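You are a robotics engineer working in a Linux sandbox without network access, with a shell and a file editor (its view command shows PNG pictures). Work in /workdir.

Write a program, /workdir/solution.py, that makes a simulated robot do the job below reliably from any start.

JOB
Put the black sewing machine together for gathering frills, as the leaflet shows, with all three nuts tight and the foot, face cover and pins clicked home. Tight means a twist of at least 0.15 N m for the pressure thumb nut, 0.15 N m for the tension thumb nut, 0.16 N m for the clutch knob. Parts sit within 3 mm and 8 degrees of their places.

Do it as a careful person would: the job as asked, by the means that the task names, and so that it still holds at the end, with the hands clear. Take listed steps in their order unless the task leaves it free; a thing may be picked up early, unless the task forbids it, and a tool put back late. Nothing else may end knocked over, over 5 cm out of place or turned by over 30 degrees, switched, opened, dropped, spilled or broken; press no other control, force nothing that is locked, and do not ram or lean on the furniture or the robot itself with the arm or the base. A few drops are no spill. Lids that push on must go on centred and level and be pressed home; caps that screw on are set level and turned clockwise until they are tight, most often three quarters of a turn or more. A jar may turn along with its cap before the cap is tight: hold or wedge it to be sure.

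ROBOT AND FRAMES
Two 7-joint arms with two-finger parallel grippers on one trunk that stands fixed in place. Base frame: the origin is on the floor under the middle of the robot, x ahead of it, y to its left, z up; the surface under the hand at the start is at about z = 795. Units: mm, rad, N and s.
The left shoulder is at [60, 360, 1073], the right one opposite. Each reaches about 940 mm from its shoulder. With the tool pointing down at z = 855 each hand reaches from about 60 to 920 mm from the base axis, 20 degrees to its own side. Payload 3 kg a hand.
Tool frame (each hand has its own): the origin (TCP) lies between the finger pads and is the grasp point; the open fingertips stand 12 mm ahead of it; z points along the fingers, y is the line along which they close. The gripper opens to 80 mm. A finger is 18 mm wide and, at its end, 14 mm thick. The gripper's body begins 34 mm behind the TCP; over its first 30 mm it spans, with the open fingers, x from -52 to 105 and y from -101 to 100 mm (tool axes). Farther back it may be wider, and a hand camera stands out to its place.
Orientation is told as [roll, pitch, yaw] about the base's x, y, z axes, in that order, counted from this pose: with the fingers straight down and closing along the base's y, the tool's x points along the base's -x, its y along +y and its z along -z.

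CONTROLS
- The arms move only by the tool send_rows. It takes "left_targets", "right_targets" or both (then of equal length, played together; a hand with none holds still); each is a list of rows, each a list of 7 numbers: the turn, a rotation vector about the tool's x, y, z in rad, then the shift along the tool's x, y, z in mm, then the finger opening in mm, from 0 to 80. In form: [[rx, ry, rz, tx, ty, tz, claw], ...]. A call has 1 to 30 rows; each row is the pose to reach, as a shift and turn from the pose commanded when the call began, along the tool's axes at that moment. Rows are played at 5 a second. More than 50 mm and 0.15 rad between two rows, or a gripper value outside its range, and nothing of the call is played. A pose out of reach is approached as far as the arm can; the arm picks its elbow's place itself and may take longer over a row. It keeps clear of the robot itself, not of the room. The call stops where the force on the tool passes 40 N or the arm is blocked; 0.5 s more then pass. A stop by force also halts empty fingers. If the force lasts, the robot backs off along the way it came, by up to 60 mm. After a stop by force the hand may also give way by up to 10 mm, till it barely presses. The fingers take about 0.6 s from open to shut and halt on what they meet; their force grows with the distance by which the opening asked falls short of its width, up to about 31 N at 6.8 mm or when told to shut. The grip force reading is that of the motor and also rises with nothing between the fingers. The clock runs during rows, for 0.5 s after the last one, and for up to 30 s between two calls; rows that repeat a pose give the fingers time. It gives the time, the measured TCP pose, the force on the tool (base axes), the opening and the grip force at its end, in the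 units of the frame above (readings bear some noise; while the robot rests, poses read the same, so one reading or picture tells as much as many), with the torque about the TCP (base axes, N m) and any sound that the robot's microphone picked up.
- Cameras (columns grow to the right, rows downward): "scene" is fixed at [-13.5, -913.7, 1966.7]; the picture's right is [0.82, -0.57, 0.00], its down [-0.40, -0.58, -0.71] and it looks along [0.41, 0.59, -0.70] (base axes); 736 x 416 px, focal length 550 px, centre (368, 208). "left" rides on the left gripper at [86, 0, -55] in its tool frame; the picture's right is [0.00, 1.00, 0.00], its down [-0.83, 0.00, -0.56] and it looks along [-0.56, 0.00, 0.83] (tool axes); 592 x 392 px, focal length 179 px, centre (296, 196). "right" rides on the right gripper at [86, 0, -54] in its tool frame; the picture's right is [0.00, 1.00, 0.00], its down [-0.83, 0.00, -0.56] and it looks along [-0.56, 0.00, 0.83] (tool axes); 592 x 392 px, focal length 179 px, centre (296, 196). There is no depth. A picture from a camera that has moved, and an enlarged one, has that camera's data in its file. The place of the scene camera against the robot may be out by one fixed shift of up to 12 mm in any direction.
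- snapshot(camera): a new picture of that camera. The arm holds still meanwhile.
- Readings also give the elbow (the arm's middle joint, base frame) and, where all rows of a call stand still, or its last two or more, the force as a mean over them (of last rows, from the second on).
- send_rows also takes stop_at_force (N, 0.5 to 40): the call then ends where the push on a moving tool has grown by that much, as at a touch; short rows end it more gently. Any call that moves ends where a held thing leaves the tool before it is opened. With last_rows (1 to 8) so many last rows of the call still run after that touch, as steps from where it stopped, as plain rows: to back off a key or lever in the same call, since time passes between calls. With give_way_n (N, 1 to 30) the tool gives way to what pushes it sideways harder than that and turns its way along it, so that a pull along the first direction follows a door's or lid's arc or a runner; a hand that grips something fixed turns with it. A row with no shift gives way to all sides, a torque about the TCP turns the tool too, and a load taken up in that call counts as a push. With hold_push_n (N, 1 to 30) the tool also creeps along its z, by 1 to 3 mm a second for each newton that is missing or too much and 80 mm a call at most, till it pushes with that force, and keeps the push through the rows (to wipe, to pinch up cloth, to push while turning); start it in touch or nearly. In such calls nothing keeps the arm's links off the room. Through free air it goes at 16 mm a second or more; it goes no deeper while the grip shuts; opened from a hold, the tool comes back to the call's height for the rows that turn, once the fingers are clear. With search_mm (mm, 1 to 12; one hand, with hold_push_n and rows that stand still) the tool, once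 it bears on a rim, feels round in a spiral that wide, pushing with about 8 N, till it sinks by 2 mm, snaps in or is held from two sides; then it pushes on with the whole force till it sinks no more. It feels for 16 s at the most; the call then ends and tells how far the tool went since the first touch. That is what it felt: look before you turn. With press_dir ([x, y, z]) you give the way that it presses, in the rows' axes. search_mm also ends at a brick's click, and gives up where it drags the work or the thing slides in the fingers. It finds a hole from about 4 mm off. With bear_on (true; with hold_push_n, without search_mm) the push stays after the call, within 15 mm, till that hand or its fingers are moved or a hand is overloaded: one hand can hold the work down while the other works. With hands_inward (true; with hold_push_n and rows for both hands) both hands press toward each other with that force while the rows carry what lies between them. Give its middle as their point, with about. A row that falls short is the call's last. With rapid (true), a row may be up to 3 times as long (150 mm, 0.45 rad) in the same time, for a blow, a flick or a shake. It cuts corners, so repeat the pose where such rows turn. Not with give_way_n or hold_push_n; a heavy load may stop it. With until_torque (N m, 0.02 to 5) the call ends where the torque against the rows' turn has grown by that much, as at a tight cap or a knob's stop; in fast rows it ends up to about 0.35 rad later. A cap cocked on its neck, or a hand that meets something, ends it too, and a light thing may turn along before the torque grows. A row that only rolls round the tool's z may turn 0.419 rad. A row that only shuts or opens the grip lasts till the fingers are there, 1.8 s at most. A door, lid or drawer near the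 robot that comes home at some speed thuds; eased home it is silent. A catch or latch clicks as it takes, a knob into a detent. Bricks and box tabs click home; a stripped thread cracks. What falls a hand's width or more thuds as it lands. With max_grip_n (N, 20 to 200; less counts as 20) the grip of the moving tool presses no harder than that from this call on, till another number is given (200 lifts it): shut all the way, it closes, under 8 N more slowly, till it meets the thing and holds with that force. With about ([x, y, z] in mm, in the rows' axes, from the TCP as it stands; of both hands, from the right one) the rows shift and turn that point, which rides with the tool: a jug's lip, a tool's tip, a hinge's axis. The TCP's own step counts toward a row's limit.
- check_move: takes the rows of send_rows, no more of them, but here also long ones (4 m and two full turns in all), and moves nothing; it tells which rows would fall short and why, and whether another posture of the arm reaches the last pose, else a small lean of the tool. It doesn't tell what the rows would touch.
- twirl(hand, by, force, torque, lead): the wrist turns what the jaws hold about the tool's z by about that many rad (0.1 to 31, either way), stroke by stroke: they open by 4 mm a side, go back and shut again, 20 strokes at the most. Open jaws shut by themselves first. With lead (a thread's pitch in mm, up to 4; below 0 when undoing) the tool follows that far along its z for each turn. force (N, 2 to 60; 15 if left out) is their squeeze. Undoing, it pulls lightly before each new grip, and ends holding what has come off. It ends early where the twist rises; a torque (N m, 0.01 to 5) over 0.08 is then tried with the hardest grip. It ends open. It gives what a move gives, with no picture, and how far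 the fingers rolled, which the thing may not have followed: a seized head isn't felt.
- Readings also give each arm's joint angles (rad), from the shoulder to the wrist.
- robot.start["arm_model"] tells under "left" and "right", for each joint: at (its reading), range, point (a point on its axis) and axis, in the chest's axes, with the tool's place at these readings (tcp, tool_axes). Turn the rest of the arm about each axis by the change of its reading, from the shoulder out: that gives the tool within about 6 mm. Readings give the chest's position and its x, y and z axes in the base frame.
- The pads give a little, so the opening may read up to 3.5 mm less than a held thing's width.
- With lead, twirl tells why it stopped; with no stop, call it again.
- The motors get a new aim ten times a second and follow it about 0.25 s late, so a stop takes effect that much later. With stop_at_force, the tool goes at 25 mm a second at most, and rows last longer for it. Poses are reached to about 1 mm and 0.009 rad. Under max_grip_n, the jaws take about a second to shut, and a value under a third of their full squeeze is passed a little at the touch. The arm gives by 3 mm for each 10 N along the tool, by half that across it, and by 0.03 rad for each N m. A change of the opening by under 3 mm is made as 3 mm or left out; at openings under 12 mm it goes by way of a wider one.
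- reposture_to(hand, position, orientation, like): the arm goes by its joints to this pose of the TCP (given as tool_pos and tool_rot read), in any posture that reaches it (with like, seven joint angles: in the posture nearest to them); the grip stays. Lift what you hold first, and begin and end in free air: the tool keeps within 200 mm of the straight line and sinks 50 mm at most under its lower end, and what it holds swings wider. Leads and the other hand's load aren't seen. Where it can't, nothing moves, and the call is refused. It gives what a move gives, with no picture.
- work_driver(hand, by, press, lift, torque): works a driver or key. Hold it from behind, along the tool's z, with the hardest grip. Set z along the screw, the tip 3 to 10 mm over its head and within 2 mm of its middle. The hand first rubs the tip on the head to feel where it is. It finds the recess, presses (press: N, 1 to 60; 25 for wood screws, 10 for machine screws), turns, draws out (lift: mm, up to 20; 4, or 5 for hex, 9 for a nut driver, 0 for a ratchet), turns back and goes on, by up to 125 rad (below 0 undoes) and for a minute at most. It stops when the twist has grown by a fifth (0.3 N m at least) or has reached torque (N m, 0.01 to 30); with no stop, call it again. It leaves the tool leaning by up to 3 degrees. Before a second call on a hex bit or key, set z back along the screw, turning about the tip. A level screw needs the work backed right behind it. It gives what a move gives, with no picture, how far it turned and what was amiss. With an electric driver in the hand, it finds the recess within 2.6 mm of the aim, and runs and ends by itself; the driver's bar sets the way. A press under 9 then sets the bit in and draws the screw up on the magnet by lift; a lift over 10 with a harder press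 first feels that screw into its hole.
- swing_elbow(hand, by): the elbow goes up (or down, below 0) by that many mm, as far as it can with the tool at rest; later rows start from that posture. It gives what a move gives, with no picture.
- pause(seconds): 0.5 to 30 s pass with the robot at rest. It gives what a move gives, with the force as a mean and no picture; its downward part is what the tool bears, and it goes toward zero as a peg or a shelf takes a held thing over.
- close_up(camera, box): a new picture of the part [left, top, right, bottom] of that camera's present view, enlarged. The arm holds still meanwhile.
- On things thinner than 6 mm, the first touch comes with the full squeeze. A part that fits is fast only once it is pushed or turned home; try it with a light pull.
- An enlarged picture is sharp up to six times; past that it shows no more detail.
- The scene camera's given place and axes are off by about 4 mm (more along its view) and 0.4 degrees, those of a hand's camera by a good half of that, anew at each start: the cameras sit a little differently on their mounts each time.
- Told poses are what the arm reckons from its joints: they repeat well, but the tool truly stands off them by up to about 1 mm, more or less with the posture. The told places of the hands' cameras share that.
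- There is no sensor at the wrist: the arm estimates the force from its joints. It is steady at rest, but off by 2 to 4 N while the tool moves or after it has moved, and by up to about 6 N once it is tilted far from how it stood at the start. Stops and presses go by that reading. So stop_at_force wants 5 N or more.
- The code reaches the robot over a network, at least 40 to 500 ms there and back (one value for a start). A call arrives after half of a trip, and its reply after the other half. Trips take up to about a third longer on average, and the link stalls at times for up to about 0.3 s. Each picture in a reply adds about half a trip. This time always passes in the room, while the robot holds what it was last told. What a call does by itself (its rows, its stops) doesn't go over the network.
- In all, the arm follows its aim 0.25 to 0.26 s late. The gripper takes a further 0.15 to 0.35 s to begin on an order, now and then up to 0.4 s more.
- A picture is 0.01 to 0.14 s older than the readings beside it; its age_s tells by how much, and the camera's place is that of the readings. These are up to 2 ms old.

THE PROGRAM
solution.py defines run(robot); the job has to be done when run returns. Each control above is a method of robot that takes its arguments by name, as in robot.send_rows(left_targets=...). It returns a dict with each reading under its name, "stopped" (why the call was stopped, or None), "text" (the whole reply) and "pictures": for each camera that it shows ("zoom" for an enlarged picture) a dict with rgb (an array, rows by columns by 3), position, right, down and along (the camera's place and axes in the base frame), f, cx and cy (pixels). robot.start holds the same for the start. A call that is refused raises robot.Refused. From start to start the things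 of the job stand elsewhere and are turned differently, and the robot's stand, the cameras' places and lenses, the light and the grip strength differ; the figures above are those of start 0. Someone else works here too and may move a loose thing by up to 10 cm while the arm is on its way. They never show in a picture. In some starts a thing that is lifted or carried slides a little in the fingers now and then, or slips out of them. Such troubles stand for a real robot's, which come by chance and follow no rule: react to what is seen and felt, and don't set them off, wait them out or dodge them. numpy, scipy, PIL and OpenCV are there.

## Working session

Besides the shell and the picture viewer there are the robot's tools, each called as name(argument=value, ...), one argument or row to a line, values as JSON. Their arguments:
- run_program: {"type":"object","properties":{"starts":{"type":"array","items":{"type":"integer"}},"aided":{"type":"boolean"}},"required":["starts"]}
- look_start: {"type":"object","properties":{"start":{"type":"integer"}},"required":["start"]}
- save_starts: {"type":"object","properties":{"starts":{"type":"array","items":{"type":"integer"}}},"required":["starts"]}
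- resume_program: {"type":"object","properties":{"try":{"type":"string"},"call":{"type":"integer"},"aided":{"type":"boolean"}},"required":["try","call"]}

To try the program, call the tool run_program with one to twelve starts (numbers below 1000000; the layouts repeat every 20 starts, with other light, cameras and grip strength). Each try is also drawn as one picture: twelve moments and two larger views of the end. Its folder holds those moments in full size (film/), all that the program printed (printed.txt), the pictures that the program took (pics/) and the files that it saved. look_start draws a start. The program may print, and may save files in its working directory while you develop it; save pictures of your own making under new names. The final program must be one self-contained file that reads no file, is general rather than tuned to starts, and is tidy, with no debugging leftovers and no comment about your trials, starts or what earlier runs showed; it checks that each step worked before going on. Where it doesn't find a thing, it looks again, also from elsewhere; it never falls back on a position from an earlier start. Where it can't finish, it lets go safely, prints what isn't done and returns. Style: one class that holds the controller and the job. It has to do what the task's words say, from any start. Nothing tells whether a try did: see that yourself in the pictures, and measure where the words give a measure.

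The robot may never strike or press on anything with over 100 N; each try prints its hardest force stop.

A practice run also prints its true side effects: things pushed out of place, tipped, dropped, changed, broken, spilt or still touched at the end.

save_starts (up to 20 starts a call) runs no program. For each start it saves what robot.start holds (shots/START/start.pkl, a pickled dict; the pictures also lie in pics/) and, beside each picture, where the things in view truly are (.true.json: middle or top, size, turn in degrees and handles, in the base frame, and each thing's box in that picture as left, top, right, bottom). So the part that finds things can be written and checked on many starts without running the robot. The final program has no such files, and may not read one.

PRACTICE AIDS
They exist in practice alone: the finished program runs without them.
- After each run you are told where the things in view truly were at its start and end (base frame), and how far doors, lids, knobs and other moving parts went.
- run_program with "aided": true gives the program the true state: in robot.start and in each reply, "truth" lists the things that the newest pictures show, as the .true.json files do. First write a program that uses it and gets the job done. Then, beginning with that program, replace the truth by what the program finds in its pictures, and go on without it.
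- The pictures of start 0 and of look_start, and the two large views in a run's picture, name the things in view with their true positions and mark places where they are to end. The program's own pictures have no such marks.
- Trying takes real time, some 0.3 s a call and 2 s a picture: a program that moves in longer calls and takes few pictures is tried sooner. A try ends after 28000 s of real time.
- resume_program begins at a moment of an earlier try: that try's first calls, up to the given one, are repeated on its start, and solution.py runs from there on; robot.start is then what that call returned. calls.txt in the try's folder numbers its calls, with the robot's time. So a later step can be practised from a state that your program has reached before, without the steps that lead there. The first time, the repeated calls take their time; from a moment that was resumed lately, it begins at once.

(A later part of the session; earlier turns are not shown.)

```bash
cd /workdir; ls -R runs/002_start0; cut -c1-700 runs/002_start0/printed.txt; cat runs/002_start0/calls.txt
```

```text
runs/002_start0:
calls.txt
film
film.png
pics
printed.txt
solution.py

runs/002_start0/film:
00_0s.png
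01_0s.png
02_0s.png
03_5s.png
04_5s.png
05_5s.png
06_5s.png
07_5s.png
08_5s.png
09_7s.png
10_7s.png
11_7s.png

runs/002_start0/pics:
000_left.json
000_left.png
000_right.json
000_right.png
000_scene.json
000_scene.png
002_right.json
002_right.png
003_zoom.json
003_zoom.png
004_zoom.json
004_zoom.png
005_zoom.json
005_zoom.png
006_zoom.json
006_zoom.png
007_zoom.json
007_zoom.png
008_zoom.json
008_zoom.png
009_zoom.json
009_zoom.png
011_zoom.json
011_zoom.png
012_zoom.json
012_zoom.png
/workdir/runs/002_start0 ['.link', 'solution.py', 'printed.txt', 'pics'] True 3.13.15 (main, Aug  5 2026, 12:25:43) [GCC 15.3.0]
['Refused', '__class__', '__delattr__', '__dict__', '__dir__', '__doc__', '__eq__', '__firstlineno__', '__format__', '__ge__', '__getattr__', '__getattribute__', '__getstate__', '__gt__', '__hash__', '__init__', '__init_subclass__', '__le__', '__lt__', '__module__', '__ne__', '__new__', '__reduce__', '__reduce_ex__', '__repr__', '__setattr__', '__sizeof__', '__static_attributes__', '__str__', '__subclasshook__', '__weakref__', '_answer', '_n', 'start']
[{'name': 'bobbin case', 'centre': [321.0, 368.0, 745.0], 'size': [31.0, 31.0, 11.0], 'yaw': 137.0, 'tilt': 0, 'foot_top_z': [740.0, 751.0]}, {'name': 'wound bobbin', 'centre': [806.0, 244.0, 746.0], 'size': [19.0, 20.0, 12.0], 'yaw': -155.0, 'tilt': 0, 'foot_top_z': [740.0, 751.0]}, {'name': 'bobbin cover plate', 'centre': [397.0, 456.0, 747.0], 'size': [67.0, 63.0, 14.0], 'yaw': 64.0, 'tilt': 0, 'foot_top_z': [740.0, 754.0]}, {'name': 'tension disc', 'centre': [572.0, 473.0, 758.0], 'size': [26.0, 26.0, 4.0], 'yaw': -58.0, 'tilt': 0, 'foot_top_z': [756.0, 760.0]}, {'name': 'tension disc', 'centre': [601.0, 426.0, 758.0], 'size': [26.0, 26.0, 4.0], 'yaw': -58.0, 'tilt': 0, 'foot_top_z': [75
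time: 2.0
left_tool_pos: [447.6, 483.9, 1231.6]
left_tool_rot: [0.0, 0.0, -0.002]
left_ft_force: [0.6, -0.4, -0.7]
left_moment: [-0.1, 0.12, -0.04]
left_opening: 80.2
left_gripper_force: 0.0
left_joint angles: [-0.244, -0.476, -0.051, 2.138, -0.024, 1.478, -0.288]
left_elbow: [-10.1, 347.1, 1392.0]
right_tool_pos: [599.9, -330.4, 1119.6]
right_tool_rot: [0.002, -0.3, 0.003]
right_ft_force: [1.2, -0.6, 0.2]
right_moment: [0.12, 0.23, 0.06]
right_opening: 80.2
right_gripper_force: 0.1
right_joint angles: [-0.009, -0.201, 0.065, 2.26, 0.0, 0.782, 0.052]
right_elbow: [77.9, -355.0, 1398.9]
chest position: [0.1, -0.1, 1073.0]
chest axes: [[1.0, -0.0002, -0.0001], [0.0002, 1.0, 0.0], [0.0001, 0.0, 1.0]]
taken dict_keys(['stopped', 'text', 'taken', 'truth', 'pictures'])
4.36 times; it has an f, cx and cy of its own {'position': array([ 502.1, -331.1, 1146.4]), 'right': array([-0.0032,  1.    , -0.001 ]), 'down': array([0.6239, 0.0027, 0.7815]), 'along': array([ 0.7815,  0.002 , -0.6239]), 'f': 781.4, 'cx': -139.6, 'cy': -17.4, 'age_s': 0.025, 'rgb': (392, 592, 3)}
time: 7.0
left_tool_pos: [447.4, 484.2, 1231.6]
left_tool_rot: [0.0, 0.0, -0.002]
left_ft_force: [0.5, -0.4, -0.5]
left_moment: [-0.14, 0.11, -0.1]
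left_opening: 80.2
left_gripper_force: 0.1
left_joint angles: [-0.244, -0.476, -0.051, 2.138, -0.024, 1.478, -0.288]
left_elbow: [-10.1, 347.1, 1392.0]
right_tool_pos: [596.7, -330.0, 1129.8]
right_tool_rot: [0.0, -0.3, 0.003]
right_ft_force: [0.3, -0.6, -0.2]
right_moment: [0.13, -0.08, -0.17]
right_opening: 80.2
right_gripper_force: 0.0
right_joint angles: [-0.009, -0.218, 0.066, 2.253, -0.003, 0.808, 0.056]
right_elbow: [71.8, -355.1, 1398.9]
right joints allow a turn about the tool's z of: [2.094, -3.84]
chest position: [0.2, 0.0, 1073.0]
chest axes: [[1.0, 0.0, 0.0], [0.0, 1.0, 0.0], [0.0, 0.0, 1.0]] dict_keys(['stopped', 'text', 'time', 'left_tool_pos', 'left_tool_rot', 'left_ft_force', 'left_moment', 'left_opening', 'left_gripper_force', 'left_joint angles', 'left_elbow', 'right_tool_pos', 'right_tool_rot', 'right_ft_force', 'right_moment', 'right_opening', 'right_gripper_force', 'right_joint angles', 'right_elbow', "right joints allow a turn about the tool's z of", 'chest position', 'chest axes', 'truth', 'pictures']) dict_keys([])
[{'name': 'bobbin case', 'centre': [321.0, 368.0, 745.0], 'size': [31.0, 31.0, 11.0], 'yaw': 137.0, 'tilt': 0, 'foot_top_z': [740.0, 751.0]}, {'name': 'wound bobbin', 'centre': [806.0, 244.0, 746.0], 'size': [19.0, 20.0, 12.0], 'yaw': -155.0, 'tilt': 0, 'foot_top_z': [740.0, 751.0]}, {'name': 'bobbin cover plate', 'centre': [397.0, 456.0, 747.0], 'size': [67.0, 63.0, 14.0], 'yaw': 64.0, 'tilt': 0, 'foot_top_z': [740.0, 754.0]}, {'name': 'long spring', 'centre': [678.0, 174.0, 749.0], 'size': [13.0, 13.0, 19.0], 'yaw': 141.0, 'tilt': 0, 'foot_top_z': [740.0, 759.0]}, {'name': 'tension disc', 'centre': [572.0, 473.0, 758.0], 'size': [26.0, 26.0, 4.0], 'yaw': -58.0, 'tilt': 0, 'foot_top_z': [75
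1 2.0 s reposture_to
2 2.3 s snapshot
3 2.7 s close_up
4 3.1 s close_up
5 3.5 s close_up
6 3.8 s close_up
7 4.3 s close_up
8 4.7 s close_up
9 5.1 s close_up
10 5.5 s close_up
11 5.9 s close_up
12 7.0 s send_rows
```

View /workdir/runs/002_start0/film.png

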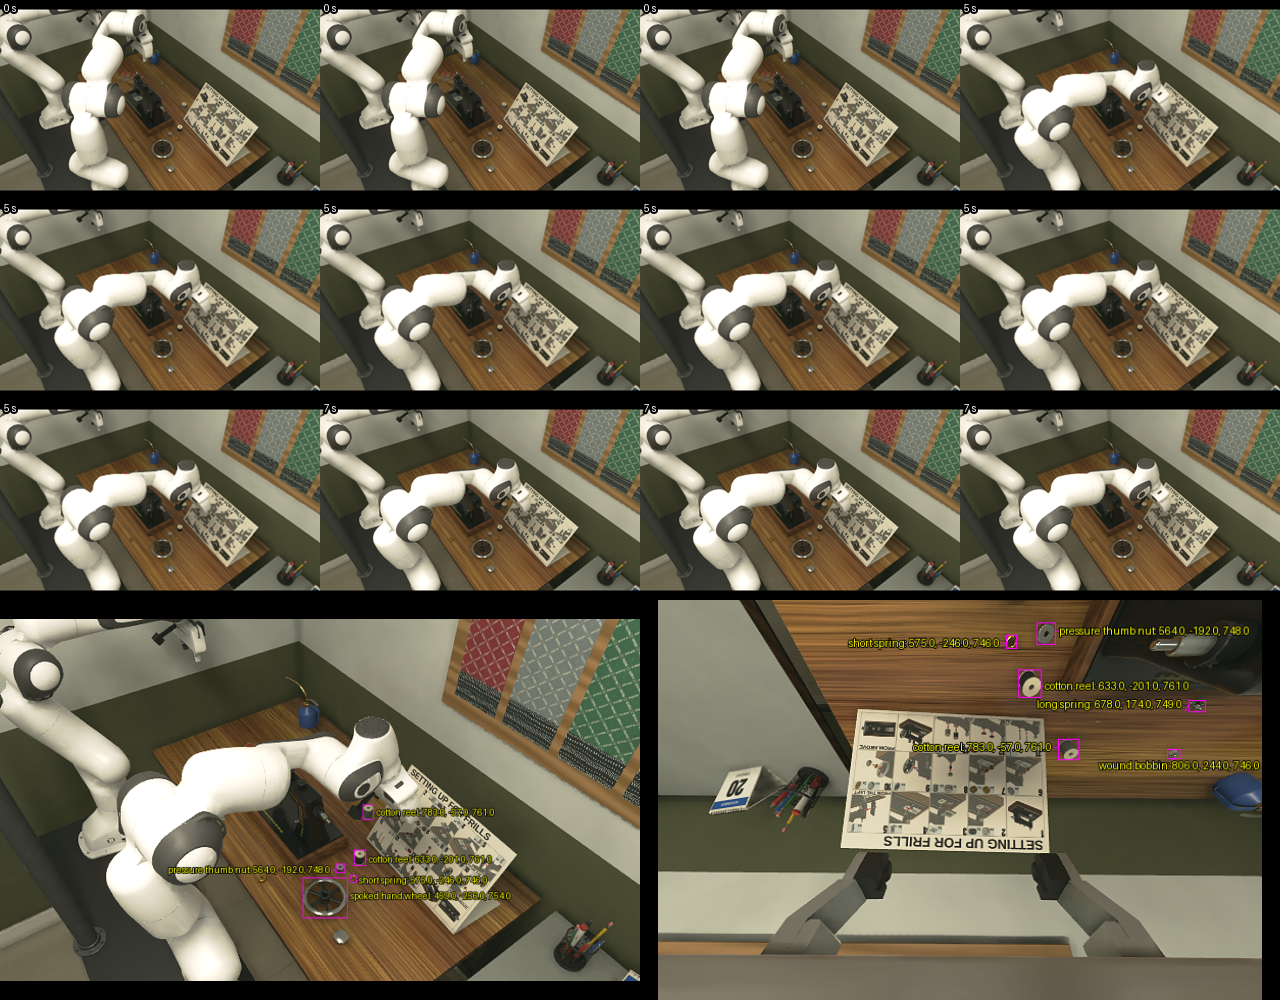

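```bash
cd /workdir; cat > mosaic.py <<'EOF'
import json, glob, sys, numpy as np, cv2
def mosaic(files, box, S, f0=179.4):
    W=int((box[2]-box[0])*S); H=int((box[3]-box[1])*S)
    out=np.zeros((H,W,3),np.uint8)
    for fn in files:
        j=json.load(open(fn[:-4]+'.json')); im=cv2.imread(fn)
        k=S*f0/j['f']
        M=np.array([[k,0,(296-box[0])*S-k*j['cx']],[0,k,(196-box[1])*S-k*j['cy']]])
        w=cv2.warpAffine(im,M,(W,H),flags=cv2.INTER_CUBIC); m=cv2.warpAffine(np.ones(im.shape[:2],np.uint8),M,(W,H),flags=cv2.INTER_NEAREST)
        m=cv2.erode(m,np.ones((5,5)))
        out[m>0]=w[m>0]
    return out
EOF
python3 -c "
from mosaic import *
o=mosaic(sorted(glob.glob('runs/002_start0/pics/*zoom.png')),[170,95,395,255],6)
cv2.imwrite('v/leaf.png',o[::-1,::-1])"
```

```text
(no output)
```

View /workdir/v/leaf.png

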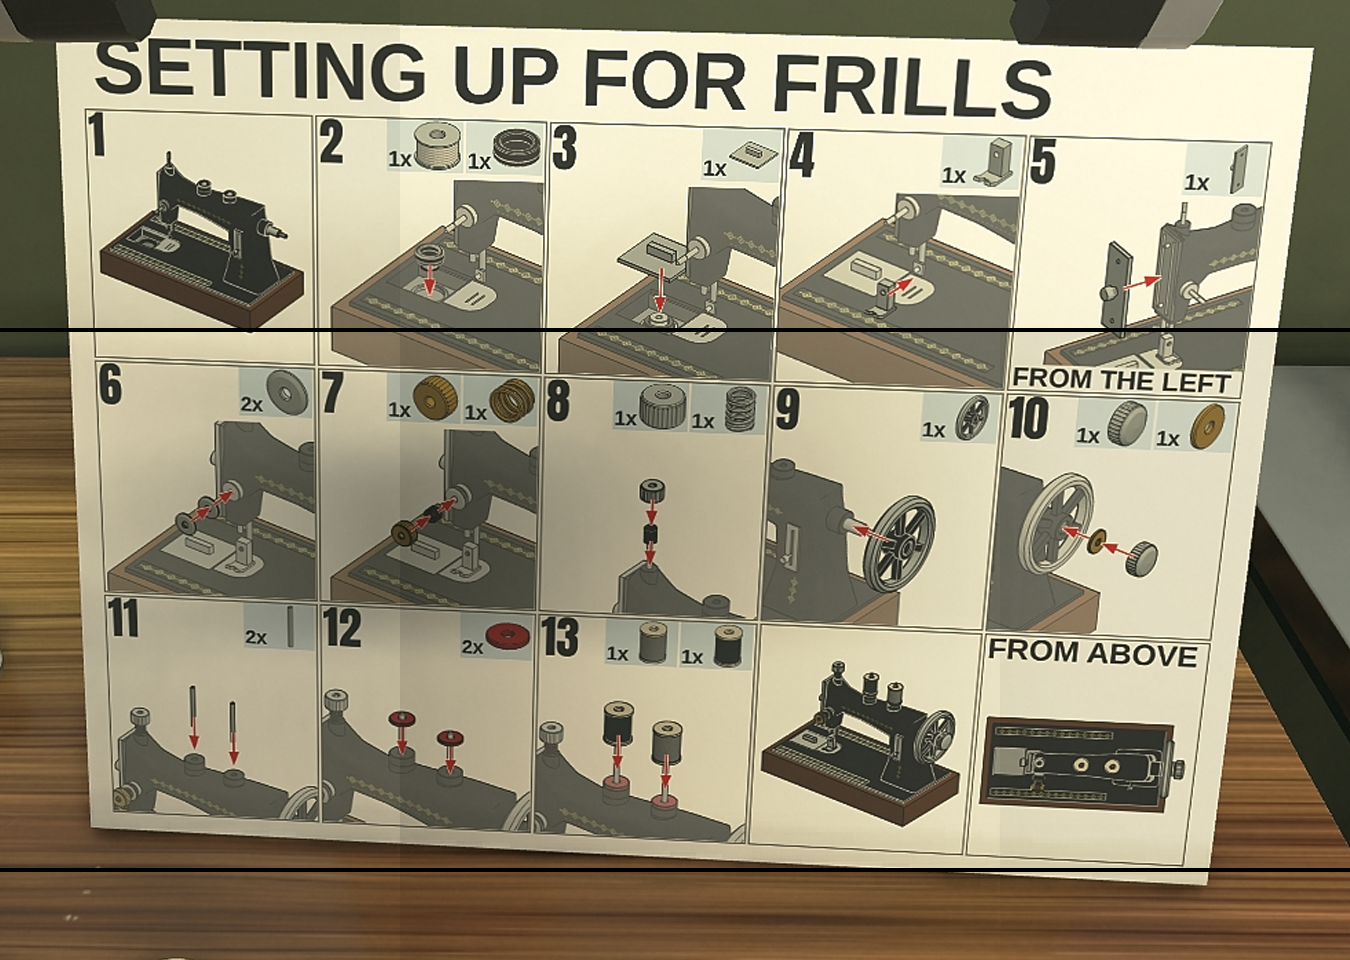

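```bash
cd /workdir; python3 -c "
import json, collections, numpy as np
names=collections.defaultdict(list); keys=set()
for s in range(20):
    seen={}
    for c in ['scene','left','right']:
        j=json.load(open(f'shots/{s}/pics/000_{c}.true.json'))
        keys|=set(j.keys())
        for t in j['things']:
            keys|=set(t.keys())
            seen[(t['name'],tuple(t['centre']))]=t
    for k,t in seen.items(): names[k[0]].append((s,t))
print(keys)
for n,l in names.items():
    c=np.array([t['centre'] for s,t in l])
    print(n,len(l),c.min(0),c.max(0),set(tuple(t['size']) for s,t in l),set(t['tilt'] for s,t in l), set(tuple(t['foot_top_z']) for s,t in l))
for n in ['gathering foot','face cover','clutch washer','bobbin cover plate']:
    print(n,[(s,t['centre'][:2],t['yaw']) for s,t in names[n]])
import matplotlib
"
```

```text
{'box', 'tilt', 'time_s', 'size', 'yaw', 'name', 'foot_top_z', 'centre', 'things'}
bobbin case 20 [288. 176. 745.] [884. 748. 745.] {(31.0, 31.0, 11.0)} {0} {(740.0, 751.0)}
wound bobbin 20 [260.   7. 746.] [806. 844. 746.] {(19.0, 20.0, 12.0)} {0} {(740.0, 751.0)}
bobbin cover plate 20 [236. -17. 747.] [805. 658. 747.] {(67.0, 63.0, 14.0)} {0} {(740.0, 754.0)}
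tension disc 40 [407. 200. 758.] [789. 669. 758.] {(26.0, 26.0, 4.0)} {0} {(756.0, 760.0)}
short spring 20 [ 269. -485.  746.] [575. 538. 746.] {(16.0, 16.0, 12.0)} {0} {(740.0, 752.0)}
spoked hand wheel 20 [ 278. -523.  754.] [641.  -8. 754.] {(130.0, 130.0, 27.0)} {0} {(740.0, 767.0)}
clutch washer 20 [402. 149. 758.] [748. 563. 758.] {(31.0, 31.0, 4.0)} {0} {(756.0, 760.0)}
spool felt 40 [467. 195. 758.] [842. 685. 758.] {(28.0, 29.0, 4.0)} {0} {(756.0, 760.0)}
cotton reel 40 [ 344. -637.  761.] [836. 127. 761.] {(30.0, 32.0, 42.0)} {0} {(740.0, 782.0)}
gathering foot 20 [233.  37. 756.] [499. 554. 756.] {(18.0, 32.0, 32.0)} {90} {(740.0, 772.0)}
face cover 20 [285. 222. 751.] [664. 763. 751.] {(122.0, 44.0, 23.0)} {0} {(740.0, 763.0)}
pressure thumb nut 20 [ 236. -304.  748.] [804. 621. 748.] {(24.0, 24.0, 16.0)} {0} {(740.0, 756.0)}
tension thumb nut 3 [ 243. -220.  746.] [478. -86. 746.] {(26.0, 26.0, 13.0)} {0} {(740.0, 753.0)}
long spring 17 [ 268. -224.  749.] [828. 578. 749.] {(13.0, 13.0, 19.0)} {0} {(740.0, 759.0)}
gathering foot [(0, [351.0, 225.0], -128.0), (1, [292.0, 235.0], -109.0), (2, [363.0, 367.0], -86.0), (3, [461.0, 41.0], -118.0), (4, [456.0, 37.0], -111.0), (5, [414.0, 38.0], -88.0), (6, [398.0, 218.0], -114.0), (7, [369.0, 72.0], -76.0), (8, [317.0, 554.0], -116.0), (9, [261.0, 153.0], -114.0), (10, [233.0, 129.0], -126.0), (11, [389.0, 332.0], -87.0), (12, [250.0, 42.0], -112.0), (13, [345.0, 291.0], -103.0), (14, [349.0, 130.0], -82.0), (15, [302.0, 252.0], -81.0), (16, [495.0, 168.0], -75.0), (17, [384.0, 232.0], -60.0), (18, [499.0, 52.0], -92.0), (19, [430.0, 112.0], -57.0)]
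face cover [(0, [443.0, 362.0], -9.0), (1, [354.0, 523.0], 124.0), (2, [473.0, 497.0], -78.0), (3, [562.0, 398.0], 81.0), (4, [577.0, 388.0], 18.0), (5, [436.0, 253.0], -107.0), (6, [499.0, 393.0], 84.0), (7, [473.0, 382.0], -80.0), (8, [429.0, 763.0], -5.0), (9, [365.0, 490.0], -168.0), (10, [285.0, 412.0], 148.0), (11, [464.0, 712.0], -6.0), (12, [362.0, 224.0], 9.0), (13, [497.0, 634.0], -28.0), (14, [322.0, 387.0], -142.0), (15, [664.0, 222.0], -7.0), (16, [571.0, 539.0], 102.0), (17, [518.0, 632.0], 42.0), (18, [659.0, 471.0], -173.0), (19, [479.0, 509.0], -93.0)]
clutch washer [(0, [630.0, 379.0], -58.0), (1, [520.0, 400.0], -90.0), (2, [685.0, 466.0], -57.0), (3, [727.0, 224.0], -106.0), (4, [737.0, 271.0], -118.0), (5, [652.0, 194.0], -73.0), (6, [662.0, 280.0], -108.0), (7, [554.0, 149.0], -98.0), (8, [654.0, 563.0], -75.0), (9, [502.0, 286.0], -102.0), (10, [467.0, 337.0], -82.0), (11, [623.0, 528.0], -96.0), (12, [595.0, 149.0], -68.0), (13, [644.0, 339.0], -71.0), (14, [530.0, 323.0], -88.0), (15, [402.0, 394.0], -95.0), (16, [673.0, 373.0], -115.0), (17, [748.0, 394.0], -70.0), (18, [630.0, 244.0], -88.0), (19, [672.0, 368.0], -83.0)]
bobbin cover plate [(0, [397.0, 456.0], 64.0), (1, [421.0, 395.0], 164.0), (2, [368.0, 436.0], -67.0), (3, [491.0, 225.0], 97.0), (4, [580.0, 282.0], -131.0), (5, [805.0, -17.0], -101.0), (6, [364.0, 469.0], -169.0), (7, [364.0, 153.0], -109.0), (8, [333.0, 658.0], -93.0), (9, [236.0, 24.0], -53.0), (10, [356.0, 541.0], 132.0), (11, [383.0, 484.0], -36.0), (12, [247.0, 242.0], -84.0), (13, [403.0, 444.0], 156.0), (14, [292.0, 271.0], -93.0), (15, [286.0, 403.0], -108.0), (16, [475.0, 291.0], -93.0), (17, [400.0, 534.0], 95.0), (18, [516.0, 290.0], 99.0), (19, [451.0, 290.0], -99.0)]Traceback (most recent call last):
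  File "<string>", line 19, in <module>
    import matplotlib
ModuleNotFoundError: No module named 'matplotlib'
```

look_start(
  start=4,
)

```text
time: 0.0
left_tool_pos: [486.5, 233.7, 1181.2]
left_tool_rot: [0.0, -0.002, -0.002]
left_ft_force: [0.0, 0.0, 0.0]
left_moment: [0.0, 0.0, 0.0]
left_opening: 79.9
left_gripper_force: 0.1
left_joint angles: [0.122, -0.37, 0.141, 2.171, 0.051, 1.335, 0.241]
left_elbow: [21.1, 353.0, 1397.1]
right_tool_pos: [517.1, -178.7, 1197.1]
right_tool_rot: [0.0, 0.0, 0.0]
right_ft_force: [0.0, 0.0, 0.0]
right_moment: [0.0, 0.0, 0.0]
right_opening: 79.9
right_gripper_force: 0.0
right_joint angles: [0.225, -0.223, 0.136, 1.991, 0.031, 1.372, 0.351]
right_elbow: [67.0, -347.0, 1399.0]
chest position: [-0.1, -0.2, 1073.0]
chest axes: [[1.0, -0.0002, 0.0], [0.0002, 1.0, 0.0], [0.0, 0.0, 1.0]]
pictures: runs/003_start4/pics/000_scene.png, runs/003_start4/pics/000_right.png, runs/003_start4/pics/000_left.png
```

View /workdir/runs/003_start4/pics/000_scene.png

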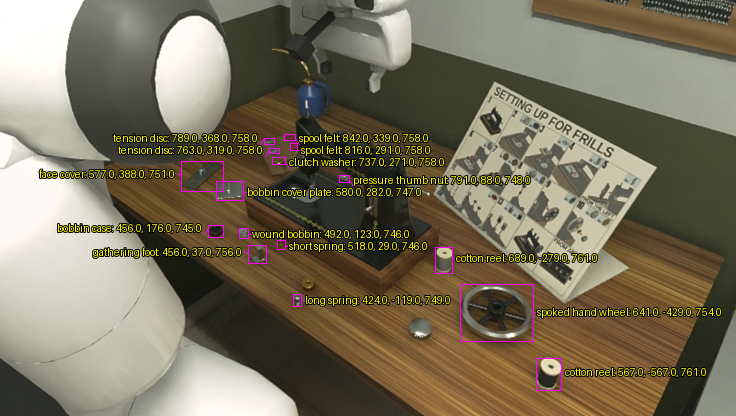

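```bash
cd /workdir; cat > geo.py <<'EOF'
import json, glob, numpy as np, cv2, pickle
def load(fn):
    j=json.load(open(fn[:-4]+'.json'))
    for k in ('position','right','down','along'): j[k]=np.array(j[k],float)
    j['rgb']=cv2.imread(fn)[:,:,::-1].copy(); j['fn']=fn
    return j
def proj(p,X):
    X=np.asarray(X,float)-p['position']
    z=X@p['along']
    return np.stack([p['cx']+p['f']*(X@p['right'])/z, p['cy']+p['f']*(X@p['down'])/z],-1)
def ray(p,uv):
    uv=np.asarray(uv,float)
    d=p['along']+((uv[...,:1]-p['cx'])*p['right']+(uv[...,1:]-p['cy'])*p['down'])/p['f']
    return d/np.linalg.norm(d,axis=-1,keepdims=True)
def hit(p,uv,z,n=(0,0,1)):
    n=np.array(n,float); d=ray(p,uv)
    return p['position']+d*((z-p['position']@n)/(d@n))[...,None]
def tri(obs):
    A=np.zeros((3,3)); b=np.zeros(3)
    for p,uv in obs:
        d=ray(p,uv); M=np.eye(3)-np.outer(d,d); A+=M; b+=M@p['position']
    X=np.linalg.solve(A,b)
    return X,[float(np.linalg.norm(np.cross(ray(p,uv),X-p['position']))) for p,uv in obs]
def rect(p,O,ex,ey,W,H,s):
    """plane picture: pixel (i,j) = O+ex*(i-W/2)/s+ey*(j-H/2)/s"""
    i,j=np.meshgrid((np.arange(W)-W/2)/s,(np.arange(H)-H/2)/s)
    X=np.array(O,float)+i[...,None]*np.array(ex,float)+j[...,None]*np.array(ey,float)
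    uv=proj(p,X).astype(np.float32)-0.5
    return cv2.remap(p['rgb'],uv[...,0],uv[...,1],cv2.INTER_CUBIC)
def save(fn,im): cv2.imwrite(fn,np.ascontiguousarray(im[:,:,::-1]))
def sheet(ims,cols,labels=None):
    h=max(i.shape[0] for i in ims); w=max(i.shape[1] for i in ims)
    rows=(len(ims)+cols-1)//cols
    o=np.zeros((rows*h,cols*w,3),np.uint8)
    for k,im in enumerate(ims):
        y,x=k//cols*h,k%cols*w
        if im.ndim==2: im=np.dstack([im]*3)
        o[y:y+im.shape[0],x:x+im.shape[1]]=im
        if labels is not None: cv2.putText(o,str(labels[k]),(x+4,y+16),0,0.55,(255,255,0),1,cv2.LINE_AA)
    return o
def gam(im,g=0.6): return (255*(im/255.)**g).astype(np.uint8)
EOF
python3 -c "
from geo import *
r=load('shots/0/pics/000_right.png'); l=load('shots/0/pics/000_left.png')
a=rect(r,[560,50,740],[0,-1,0],[-1,0,0],1400,700,1)
b=rect(l,[560,50,740],[0,-1,0],[-1,0,0],1400,700,1)
im=np.vstack([a,b])
for y in range(-600,800,100): cv2.putText(im,str(y),(700-(y-50)-10,15),0,0.5,(255,255,0)); cv2.line(im,(700-(y-50),18),(700-(y-50),30),(255,255,0))
for x in range(300,900,100): cv2.putText(im,str(x),(5,350-(x-560)),0,0.5,(255,255,0))
save('v/a.png',im)"
```

```text
(no output)
```

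View /workdir/v/a.png

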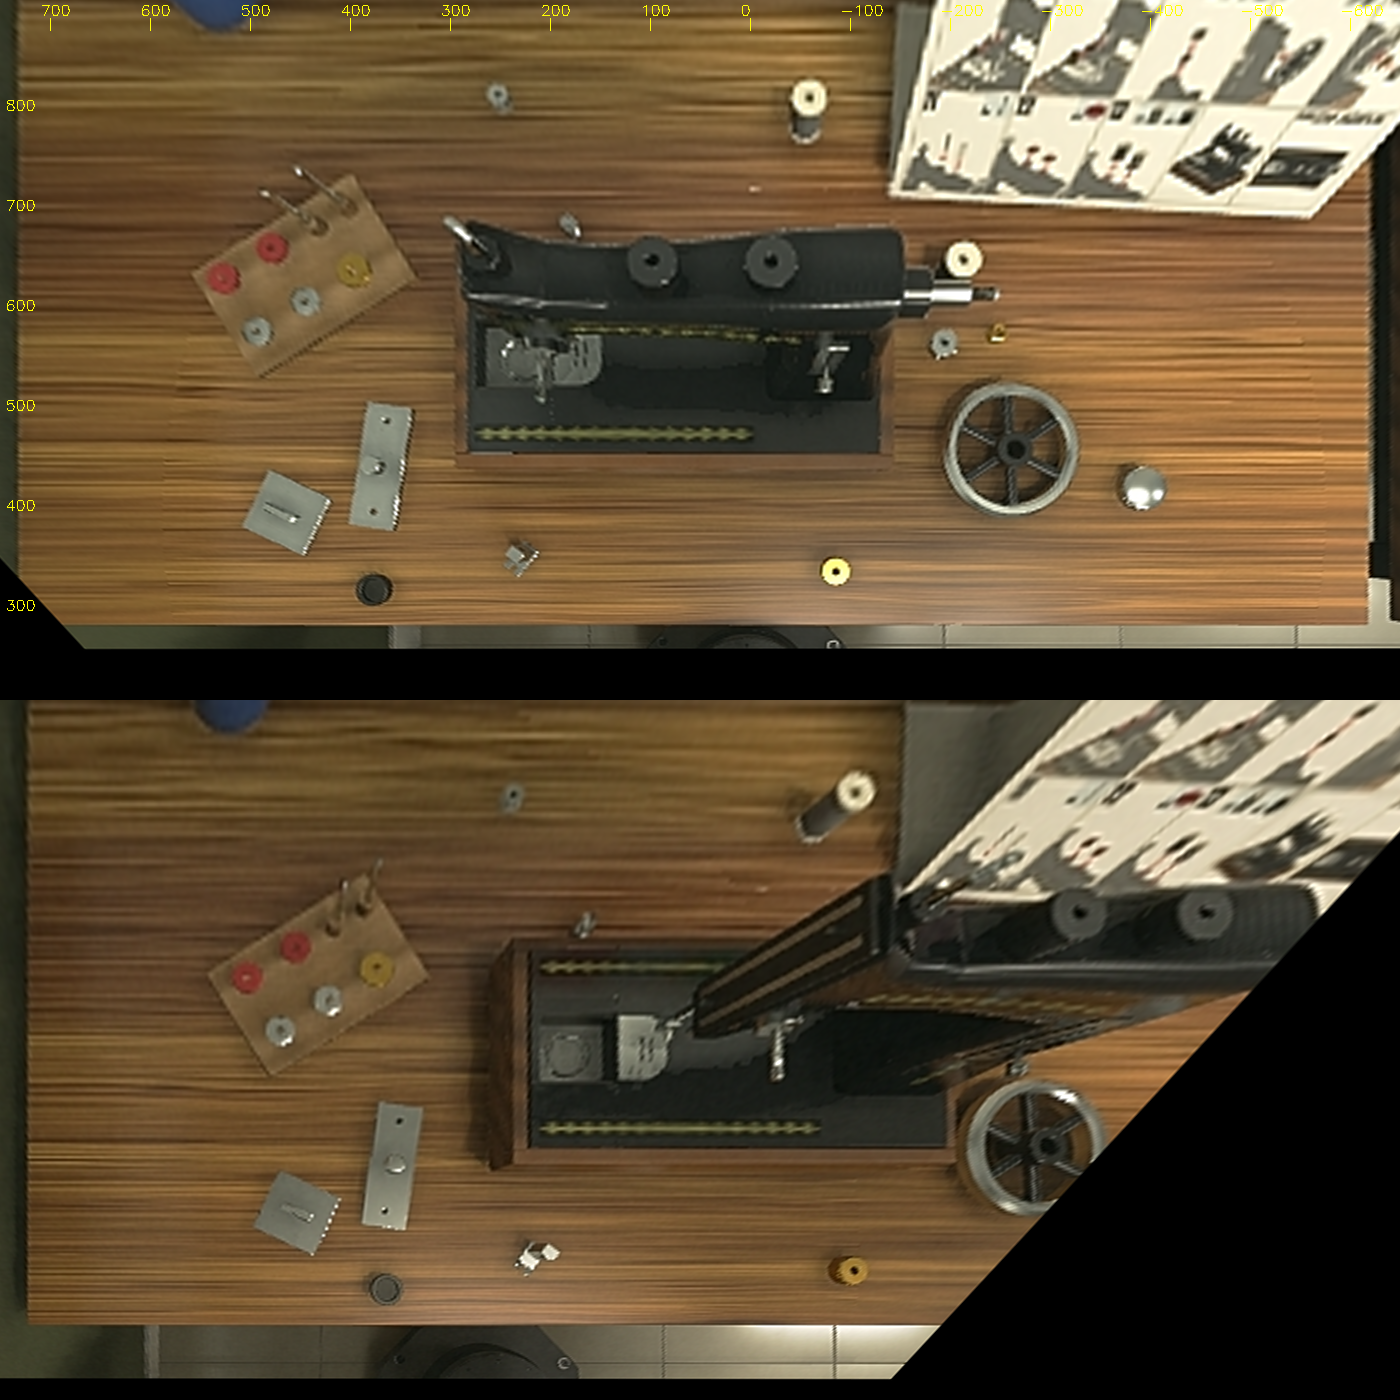

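```bash
cd /workdir; cat > dev.py <<'EOF'
import numpy as np, pickle, json, cv2
from scipy.spatial.transform import Rotation as Rot
R0=np.diag([-1.,1,-1])
def rpy2R(r): return Rot.from_euler('xyz',r).as_matrix()@R0
def R2rpy(R): return Rot.from_matrix(R@R0).as_euler('xyz')
def rv(v): return Rot.from_rotvec(v).as_matrix()
def logR(R): return Rot.from_matrix(R).as_rotvec()
def unit(v): v=np.asarray(v,float); return v/np.linalg.norm(v)
def frame(z,x):
    z=unit(z); x=np.asarray(x,float); x=unit(x-z*(x@z)); return np.column_stack([x,np.cross(z,x),z])
CAM=np.array([86.,0,-55]); CAMR=np.array([[0,1,0],[-.827,0,-.562],[-.562,0,.827]]).T
class Arm:
    def __init__(s,m,chest):
        s.at=np.array(m['at']); s.rng=np.array(m['range']); s.pt=np.array(m['point'])+chest; s.ax=np.array([unit(a) for a in m['axis']])
        s.tcp=np.array(m['tcp'])+chest; s.R=np.array(m['tool_axes']).T
    def fk(s,q):
        R=np.eye(3); t=np.zeros(3); P=[];A=[]
        for i in range(7):
            p=R@s.pt[i]+t; a=R@s.ax[i]; P.append(p);A.append(a)
            th=q[i]-s.at[i]; K=np.array([[0,-a[2],a[1]],[a[2],0,-a[0]],[-a[1],a[0],0]])
            Q=np.eye(3)+np.sin(th)*K+(1-np.cos(th))*K@K
            R=Q@R; t=Q@(t-p)+p
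        return R@s.tcp+t,R@s.R,np.array(P),np.array(A)
    def ik(s,p,R,q0,it=60,null=0.1):
        q=np.array(q0,float); mid=s.rng.mean(1); half=(s.rng[:,1]-s.rng[:,0])/2
        for k in range(it):
            pp,RR,P,A=s.fk(q)
            e=np.r_[(p-pp)/300,logR(R@RR.T)]
            J=np.vstack([np.cross(A,pp-P).T/300,A.T])
            Ji=J.T@np.linalg.inv(J@J.T+1e-3*np.eye(6))
            dq=Ji@e
            if k<it-8: u=(q-mid)/half; dq+=(np.eye(7)-Ji@J)@(-null*u**5*4)
            n=np.abs(dq).max()
            q=np.clip(q+dq*min(1,0.4/max(n,1e-9)),s.rng[:,0],s.rng[:,1])
        pp,RR,P,A=s.fk(q)
        return q,np.linalg.norm(p-pp)+300*np.linalg.norm(logR(R@RR.T))
    def margin(s,q): return np.minimum(q-s.rng[:,0],s.rng[:,1]-q)
class Dev:
    def __init__(s,robot):
        s.robot=robot; s.r=robot.start; s.cmd={}; s.open={}
        for h in ('left','right'):
            s.cmd[h]=s.pose(h); s.open[h]=80
    def pose(s,h): return np.array(s.r[h+'_tool_pos']),rpy2R(s.r[h+'_tool_rot'])
    def brief(s,h,tag=''):
        r=s.r
        print(tag,h,'t',r['time'],'p',r[h+'_tool_pos'],r[h+'_tool_rot'],'F',r[h+'_ft_force'],'M',r[h+'_moment'],'o',r[h+'_opening'],r[h+'_gripper_force'],'q',r[h+'_joint angles'],'STOP' if r['stopped'] else '',r['stopped'] or '')
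        for l in r['text'].split('\n'):
            if not l.startswith(('time','left_','right_','chest','left joints','right joints')): print('    >>',l)
    def rows(s,h,p,R,o=None,step=40,rstep=0.13,hold=0):
        p0,Ra=s.cmd[h]; o=s.open[h] if o is None else o
        d=Ra.T@(np.asarray(p,float)-p0); w=logR(Ra.T@R)
        n=int(max(1,np.ceil(np.linalg.norm(d)/step),np.ceil(np.linalg.norm(w)/rstep)))
        rows=[[*(w*k/n),*(d*k/n),o] for k in range(1,n+1)]
        return [[float(x) for x in r] for r in rows+[rows[-1]]*hold]
    def go(s,h,p,R=None,o=None,step=40,rstep=0.13,hold=0,**kw):
        R=s.cmd[h][1] if R is None else R; p=np.array(p,float)
        while True:
            rows=s.rows(h,p,R,o,step,rstep,hold); last=len(rows)<=30; rows=rows[:30]
            s.r=s.robot.send_rows(**{h+'_targets':rows},**kw)
            s.open[h]=rows[-1][6]
            p0,Ra=s.cmd[h]; s.cmd[h]=(p0+Ra@rows[-1][3:6],Ra@rv(rows[-1][:3]))
            if s.r['stopped'] or kw.get('hold_push_n') or np.linalg.norm(s.pose(h)[0]-s.cmd[h][0])>8:
                s.cmd[h]=s.pose(h); return s.r
            if last: return s.r
    def grip(s,h,o,hold=1,**kw): return s.go(h,s.cmd[h][0],o=o,hold=hold,**kw)
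    def repo(s,h,p,R,like=None):
        kw={} if like is None else {'like':[float(x) for x in like]}
        s.r=s.robot.reposture_to(hand=h,position=[float(x) for x in p],orientation=[float(x) for x in R2rpy(R)],**kw)
        s.cmd[h]=s.pose(h); return s.r
    def snap(s,c): return s.robot.snapshot(camera=c)['pictures'][c]
    def cam(s,h):
        p,R=s.pose(h); C=R@CAMR
        return dict(position=p+R@CAM,right=C[:,0],down=C[:,1],along=C[:,2],f=179.4,cx=296,cy=196)
    def zoom(s,h,X,size):
        c=s.cam(h); d=np.array(X,float)-c['position']; z=d@c['along']
        u,v=296+179.4*(d@c['right'])/z,196+179.4*(d@c['down'])/z
        hh=min(196,max(32.7,179.4*size/2/z)); w=hh*592/392
        u=np.clip(u,w,592-w); v=np.clip(v,hh,392-hh)
        return s.robot.close_up(camera=h,box=[float(u-w),float(v-hh),float(u+w),float(v+hh)])['pictures']['zoom']
    def view_pose(s,X,d,dist,x,off=0.0):
        """tool pose whose camera looks along d at X; x: rough direction of the tool's x"""
        C=frame(d,x); a=np.arctan2(.562,.827)
        R=C@rv([0,a-off,0])
        return np.array(X,float)-unit(d)*dist-R@CAM,R
EOF
cat > solution.py <<'EOF'
import sys; sys.path.insert(0,'/workdir')
from dev import *
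def run(robot):
    D=Dev(robot)
    D.go('right',[480,-250,1250]); D.brief('right')
    h='left'
    # parts from above, 2 views each
    for X,size in [((640,440,758),170),((420,410,745),170),((351,225,756),50),((321,368,745),50)]:
        for d in ([0.75,0,-1],[0.0,0,-1],[0.0,-0.8,-1]):
            p,R=D.view_pose(X,d,230,[-1,0,0] if d[1]==0 else [0,1,0],off=0.0 if d[0] else 0.5) if d[1]==0 else D.view_pose(X,d,230,[0,1,0])
            if d[1]!=0 or d[0]==0: p,R=(np.array(X)+[0,0,200]-R0@CAM,R0) if d[1]==0 else (p,R)
            D.go(h,p,R); D.brief(h,str(X)); D.zoom(h,X,size)
    D.go(h,[450,400,1150],R0)
    # machine from the left
    for X,d,dist,x,size in [((540,180,900),[0,-1,-0.9],330,[0,1,0],300),((540,180,950),[0,-1,-0.3],260,[0,0,1],220),((540,180,830),[0,-1,-0.6],240,[0,0,1],120),
            ((540,180,830),[0.7,-0.7,-0.6],240,[0,0,1],120),((540,180,950),[0.7,-0.7,-0.6],260,[0,0,1],220),((540,180,830),[1,0,-0.8],240,[0,0,1],120),((540,180,950),[1,0,-0.7],260,[0,0,1],220)]:
        p,R=D.view_pose(X,d,dist,x)
        print(p,R2rpy(R))
        D.go(h,p,R); D.brief(h,str(X)); D.zoom(h,X,size)
    D.snap('scene')
EOF
python3 - <<'EOF'
from dev import *
d=pickle.load(open('shots/0/start.pkl','rb'))
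A=Arm(d['arm_model']['left'],np.array(d['chest position']))
print(A.fk(A.at)[:2])
B=Arm(d['arm_model']['right'],np.array(d['chest position']))
p,R,_,_=B.fk([-0.009, -0.201, 0.065, 2.26, 0.0, 0.782, 0.052]); print(p,R2rpy(R))
class X: start=d
D=Dev(X)
q=A.at
for Xx,dd,dist,x,size in [((540,180,900),[0,-1,-0.9],330,[0,1,0],300),((540,180,950),[0,-1,-0.3],260,[0,0,1],220),((540,180,830),[0,-1,-0.6],240,[0,0,1],120),
            ((540,180,830),[0.7,-0.7,-0.6],240,[0,0,1],120),((540,180,950),[0.7,-0.7,-0.6],260,[0,0,1],220),((540,180,830),[1,0,-0.8],240,[0,0,1],120),((540,180,950),[1,0,-0.7],260,[0,0,1],220)]:
    p,R=D.view_pose(Xx,dd,dist,x); q,e=A.ik(p,R,q); print(p.round(),R[:,2].round(2),R[:,0].round(2),(R@CAMR)[:,2].round(2),q.round(2),round(e,1))
EOF
```

```text
(array([ 447.4,  484.2, 1231.6]), array([[-1.0e+00,  1.5e-03,  0.0e+00],
       [ 1.5e-03,  1.0e+00,  9.0e-04],
       [ 0.0e+00,  9.0e-04, -1.0e+00]]))
[ 600.16103654 -329.78242729 1119.94283967] [ 0.00244045 -0.30040397  0.00442781]
[ 540.  329. 1088.] [ 0.   -0.24 -0.97] [ 0.    0.97 -0.24] [ 0.   -0.74 -0.67] [ 0.2  -0.21 -0.2   2.27  0.22  1.09 -1.68] 0.0
[540. 351. 959.] [ 0.   -0.95  0.3 ] [0.   0.3  0.95] [ 0.   -0.96 -0.29] [-0.2   0.64 -0.27  2.07  1.38  2.16  0.42] 0.0
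[540. 326. 871.] [ 0.   -1.    0.06] [0.   0.06 1.  ] [ 0.   -0.86 -0.51] [-0.19  0.69 -0.19  2.07  1.31  1.86  0.34] 0.0
[437. 283. 871.] [ 0.71 -0.71  0.05] [-0.04  0.04  1.  ] [ 0.6  -0.6  -0.52] [-0.64  0.39  0.28  2.84  1.98  1.55 -0.11] 0.0
[ 425.  295. 1002.] [ 0.71 -0.71  0.05] [-0.04  0.04  1.  ] [ 0.6  -0.6  -0.52] [-0.17 -0.3  -0.15  3.04  2.01  1.41  0.33] 17.3
[401. 180. 890.] [ 1.    0.   -0.08] [0.08 0.   1.  ] [ 0.78  0.   -0.62] [ 1.89 -1.52 -2.33  3.    2.5   1.78 -1.41] 0.0
[ 381.  180. 1012.] [ 1.    0.   -0.01] [0.01 0.   1.  ] [ 0.82  0.   -0.57] [ 1.63 -1.63 -2.11  3.04  2.61  1.7  -1.67] 150.5
```

```bash
cd /workdir; cat > solution.py <<'EOF'
import sys; sys.path.insert(0,'/workdir')
from dev import *
def run(robot):
    D=Dev(robot)
    D.go('right',[480,-350,1250]); D.brief('right')
    h='left'
    for X,size in [((640,440,758),170),((420,410,745),170),((351,225,756),50),((321,368,745),50)]:
        X=np.array(X)
        for p,R in [D.view_pose(X,[0.68,0,-1],230,[-1,0,0]) if X[0]>400 else D.view_pose(X,[0,-1,-0.9],230,[0,1,0]), (X+[0,0,230]-R0@CAM,R0)]:
            D.go(h,p,R); D.brief(h,str(X)); D.zoom(h,X,size)
    D.go(h,[450,400,1150],R0)
    for X,d,dist,x,size in [((540,180,900),[0,-1,-0.9],330,[0,1,0],300),((540,180,950),[0,-1,-0.3],270,[0,0,1],220),((540,180,820),[0,-1,-0.8],260,[0,0,1],100),
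            ((540,180,820),[0.5,-0.8,-0.7],260,[0,0,1],100),((540,180,950),[0.5,-0.8,-0.7],270,[0,0,1],220)]:
        p,R=D.view_pose(X,d,dist,x)
        D.go(h,p,R); D.brief(h,str(X)); D.zoom(h,X,size)
    D.go(h,[450,450,1200],R0)
    h='right'
    D.go(h,[350,-100,1150],R0)
    for X,d,dist,x,size in [((540,180,830),[1,0.2,-0.8],260,[0,0,1],120),((540,180,950),[1,0.2,-0.7],260,[0,0,1],220),((540,60,1000),[1,0.2,-0.9],260,[0,0,1],220),((540,-120,960),[1,0.2,-0.9],260,[0,0,1],150)]:
        p,R=D.view_pose(X,d,dist,x)
        D.go(h,p,R); D.brief(h,str(X)); D.zoom(h,X,size)
    D.go(h,[400,-300,1150],R0)
    for X,size in [((459,-256,754),170),((420,-390,750),60),((570,-220,750),90)]:
        X=np.array(X)
        for p,R in [D.view_pose(X,[0.68,0,-1],230,[-1,0,0]), (X+[0,0,230]-R0@CAM,R0)]:
            D.go(h,p,R); D.brief(h,str(X)); D.zoom(h,X,size)
    D.go(h,[540,-300,1150],R0)
    for X,d,dist,x,size in [((540,-120,960),[0,1,-0.9],260,[0,0,1],150),((540,-120,960),[0,1,-0.3],270,[0,0,1],150)]:
        p,R=D.view_pose(X,d,dist,x)
        D.go(h,p,R); D.brief(h,str(X)); D.zoom(h,X,size)
    D.go(h,[540,-300,1200],R0)
    for y in (-100,40,180):
        D.go(h,[626,y,1200],R0); D.zoom(h,[540,y,1000],150)
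    D.snap('scene')
EOF
```

```text
(no output)
```

run_program(
  starts=[0],
)

```text
start 0: the program ran to its end; ended at 99 s after 64 calls; force stops 2, the hardest at 40 N; side effects: none; picture: runs/004_start0/film.png
truly, at the start (base frame, mm): bobbin case middle [321.0, 368.0, 745.0], turned 137.0 degrees; wound bobbin middle [806.0, 244.0, 746.0], turned -155.0 degrees; bobbin cover plate middle [397.0, 456.0, 747.0], turned 64.0 degrees; tension disc middle [572.0, 473.0, 758.0], turned -58.0 degrees; tension disc middle [601.0, 426.0, 758.0], turned -58.0 degrees; short spring middle [575.0, -246.0, 746.0], turned 179.0 degrees; spoked hand wheel middle [459.0, -256.0, 754.0], turned -177.0 degrees; clutch washer middle [630.0, 379.0, 758.0], turned -58.0 degrees; spool felt middle [623.0, 504.0, 758.0], turned -58.0 degrees; cotton reel middle [633.0, -201.0, 761.0], turned -52.0 degrees; spool felt middle [652.0, 458.0, 758.0], turned -58.0 degrees; cotton reel middle [783.0, -57.0, 761.0], turned 154.0 degrees; gathering foot middle [351.0, 225.0, 756.0], turned -128.0 degrees; face cover middle [443.0, 362.0, 751.0], turned -9.0 degrees; pressure thumb nut middle [564.0, -192.0, 748.0], turned 31.0 degrees; tension thumb nut middle [340.0, -86.0, 746.0], turned -176.0 degrees
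truly, at the end (base frame, mm): bobbin case middle [321.0, 368.0, 745.0], turned 137.0 degrees; wound bobbin middle [806.0, 244.0, 746.0], turned -155.0 degrees; bobbin cover plate middle [397.0, 456.0, 747.0], turned 64.0 degrees; long spring middle [678.0, 174.0, 749.0], turned 141.0 degrees; tension disc middle [572.0, 473.0, 758.0], turned -58.0 degrees; tension disc middle [601.0, 426.0, 758.0], turned -58.0 degrees; short spring middle [575.0, -246.0, 746.0], turned 179.0 degrees; spoked hand wheel middle [459.0, -256.0, 754.0], turned -177.0 degrees; clutch washer middle [630.0, 379.0, 758.0], turned -58.0 degrees; spool felt middle [623.0, 504.0, 758.0], turned -58.0 degrees; cotton reel middle [633.0, -201.0, 761.0], turned -52.0 degrees; spool felt middle [652.0, 458.0, 758.0], turned -58.0 degrees; cotton reel middle [783.0, -57.0, 761.0], turned 154.0 degrees; gathering foot middle [351.0, 225.0, 756.0], turned -128.0 degrees; face cover middle [443.0, 362.0, 751.0], turned -9.0 degrees; pressure thumb nut middle [564.0, -192.0, 748.0], turned 31.0 degrees
2.859, 0.628, 0.766]  
    >> right hand out of reach, approached as far as the arm can: row 1 (row 1: the arm would meet the robot's body; short by 28.0 mm and 0.122 rad)
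[ 459 -256  754] right t 68.3 p [416.1, -255.8, 889.6] [-0.002, 0.002, 0.002] F [0.3, 0.0, 0.8] M [0.05, 0.03, 0.22] o 80.2 0.0 q [-0.976, -0.644, 1.422, 2.738, 0.979, 0.796, -0.4]  
[ 459 -256  754] right t 70.3 p [545.4, -255.8, 929.6] [-0.002, 0.002, 0.004] F [-1.4, -1.0, -0.6] M [-0.01, -0.25, -0.07] o 80.2 0.0 q [-1.48, -0.618, 1.674, 2.337, 0.81, 0.918, -0.356]  
[ 420 -390  750] right t 72.7 p [377.7, -389.5, 886.0] [0.002, -0.004, 0.002] F [0.3, 0.2, -0.8] M [0.06, 0.07, 0.03] o 80.2 0.0 q [-1.073, -0.618, 1.213, 2.908, 0.958, 0.728, -0.749]  
[ 420 -390  750] right t 74.7 p [507.2, -389.3, 925.4] [-0.002, 0.003, 0.004] F [-2.2, -1.1, -1.5] M [-0.07, -0.27, -0.08] o 80.2 0.1 q [-1.531, -0.496, 1.504, 2.512, 0.714, 0.808, -0.579]  
[ 570 -220  750] right t 76.8 p [522.3, -260.1, 894.4] [0.0, 0.002, 0.0] F [-1.1, -3.1, -0.5] M [0.04, -0.06, 0.08] o 80.2 0.0 q [-1.497, -0.559, 1.754, 2.431, 0.826, 0.787, -0.363] STOP stopped in row 5 (right hand): the force on the tool passed its limit at 40 N (the readings are from after the stop); the commanded pose is now the measured one
    >> stops so far: 1, the hardest at 40 N
    >> stopped in row 5 (right hand): the force on the tool passed its limit at 40 N (the readings are from after the stop); the commanded pose is now the measured one
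[ 570 -220  750] right t 78.3 p [527.3, -261.8, 894.6] [0.0, -0.002, 0.014] F [0.1, -0.6, -0.2] M [0.09, 0.06, 0.0] o 80.2 0.1 q [-1.524, -0.559, 1.772, 2.417, 0.822, 0.787, -0.38] STOP stopped in row 2 (right hand): the force on the tool passed its limit at 40 N (the readings are from after the stop); the commanded pose is now the measured one
    >> stops so far: 2, the hardest at 40 N
    >> stopped in row 2 (right hand): the force on the tool passed its limit at 40 N (the readings are from after the stop); the commanded pose is now the measured one
(540, -120, 960) right t 84.9 p [540.2, -270.8, 1041.2] [-0.061, 1.433, -1.635] F [-0.1, -1.0, -1.4] M [0.42, 0.01, 0.03] o 80.2 0.0 q [-2.251, -0.351, 1.936, 2.286, 1.47, 1.897, 0.649]  
    >> stops so far: 2, the hardest at 40 N
(540, -120, 960) right t 86.8 p [540.4, -299.7, 972.3] [3.136, 1.264, 1.569] F [-1.3, -0.9, -1.7] M [0.5, 0.05, -0.01] o 80.2 0.0 q [-2.67, -0.808, 2.262, 2.155, 1.733, 2.484, 0.44]  
    >> stops so far: 2, the hardest at 40 N
```

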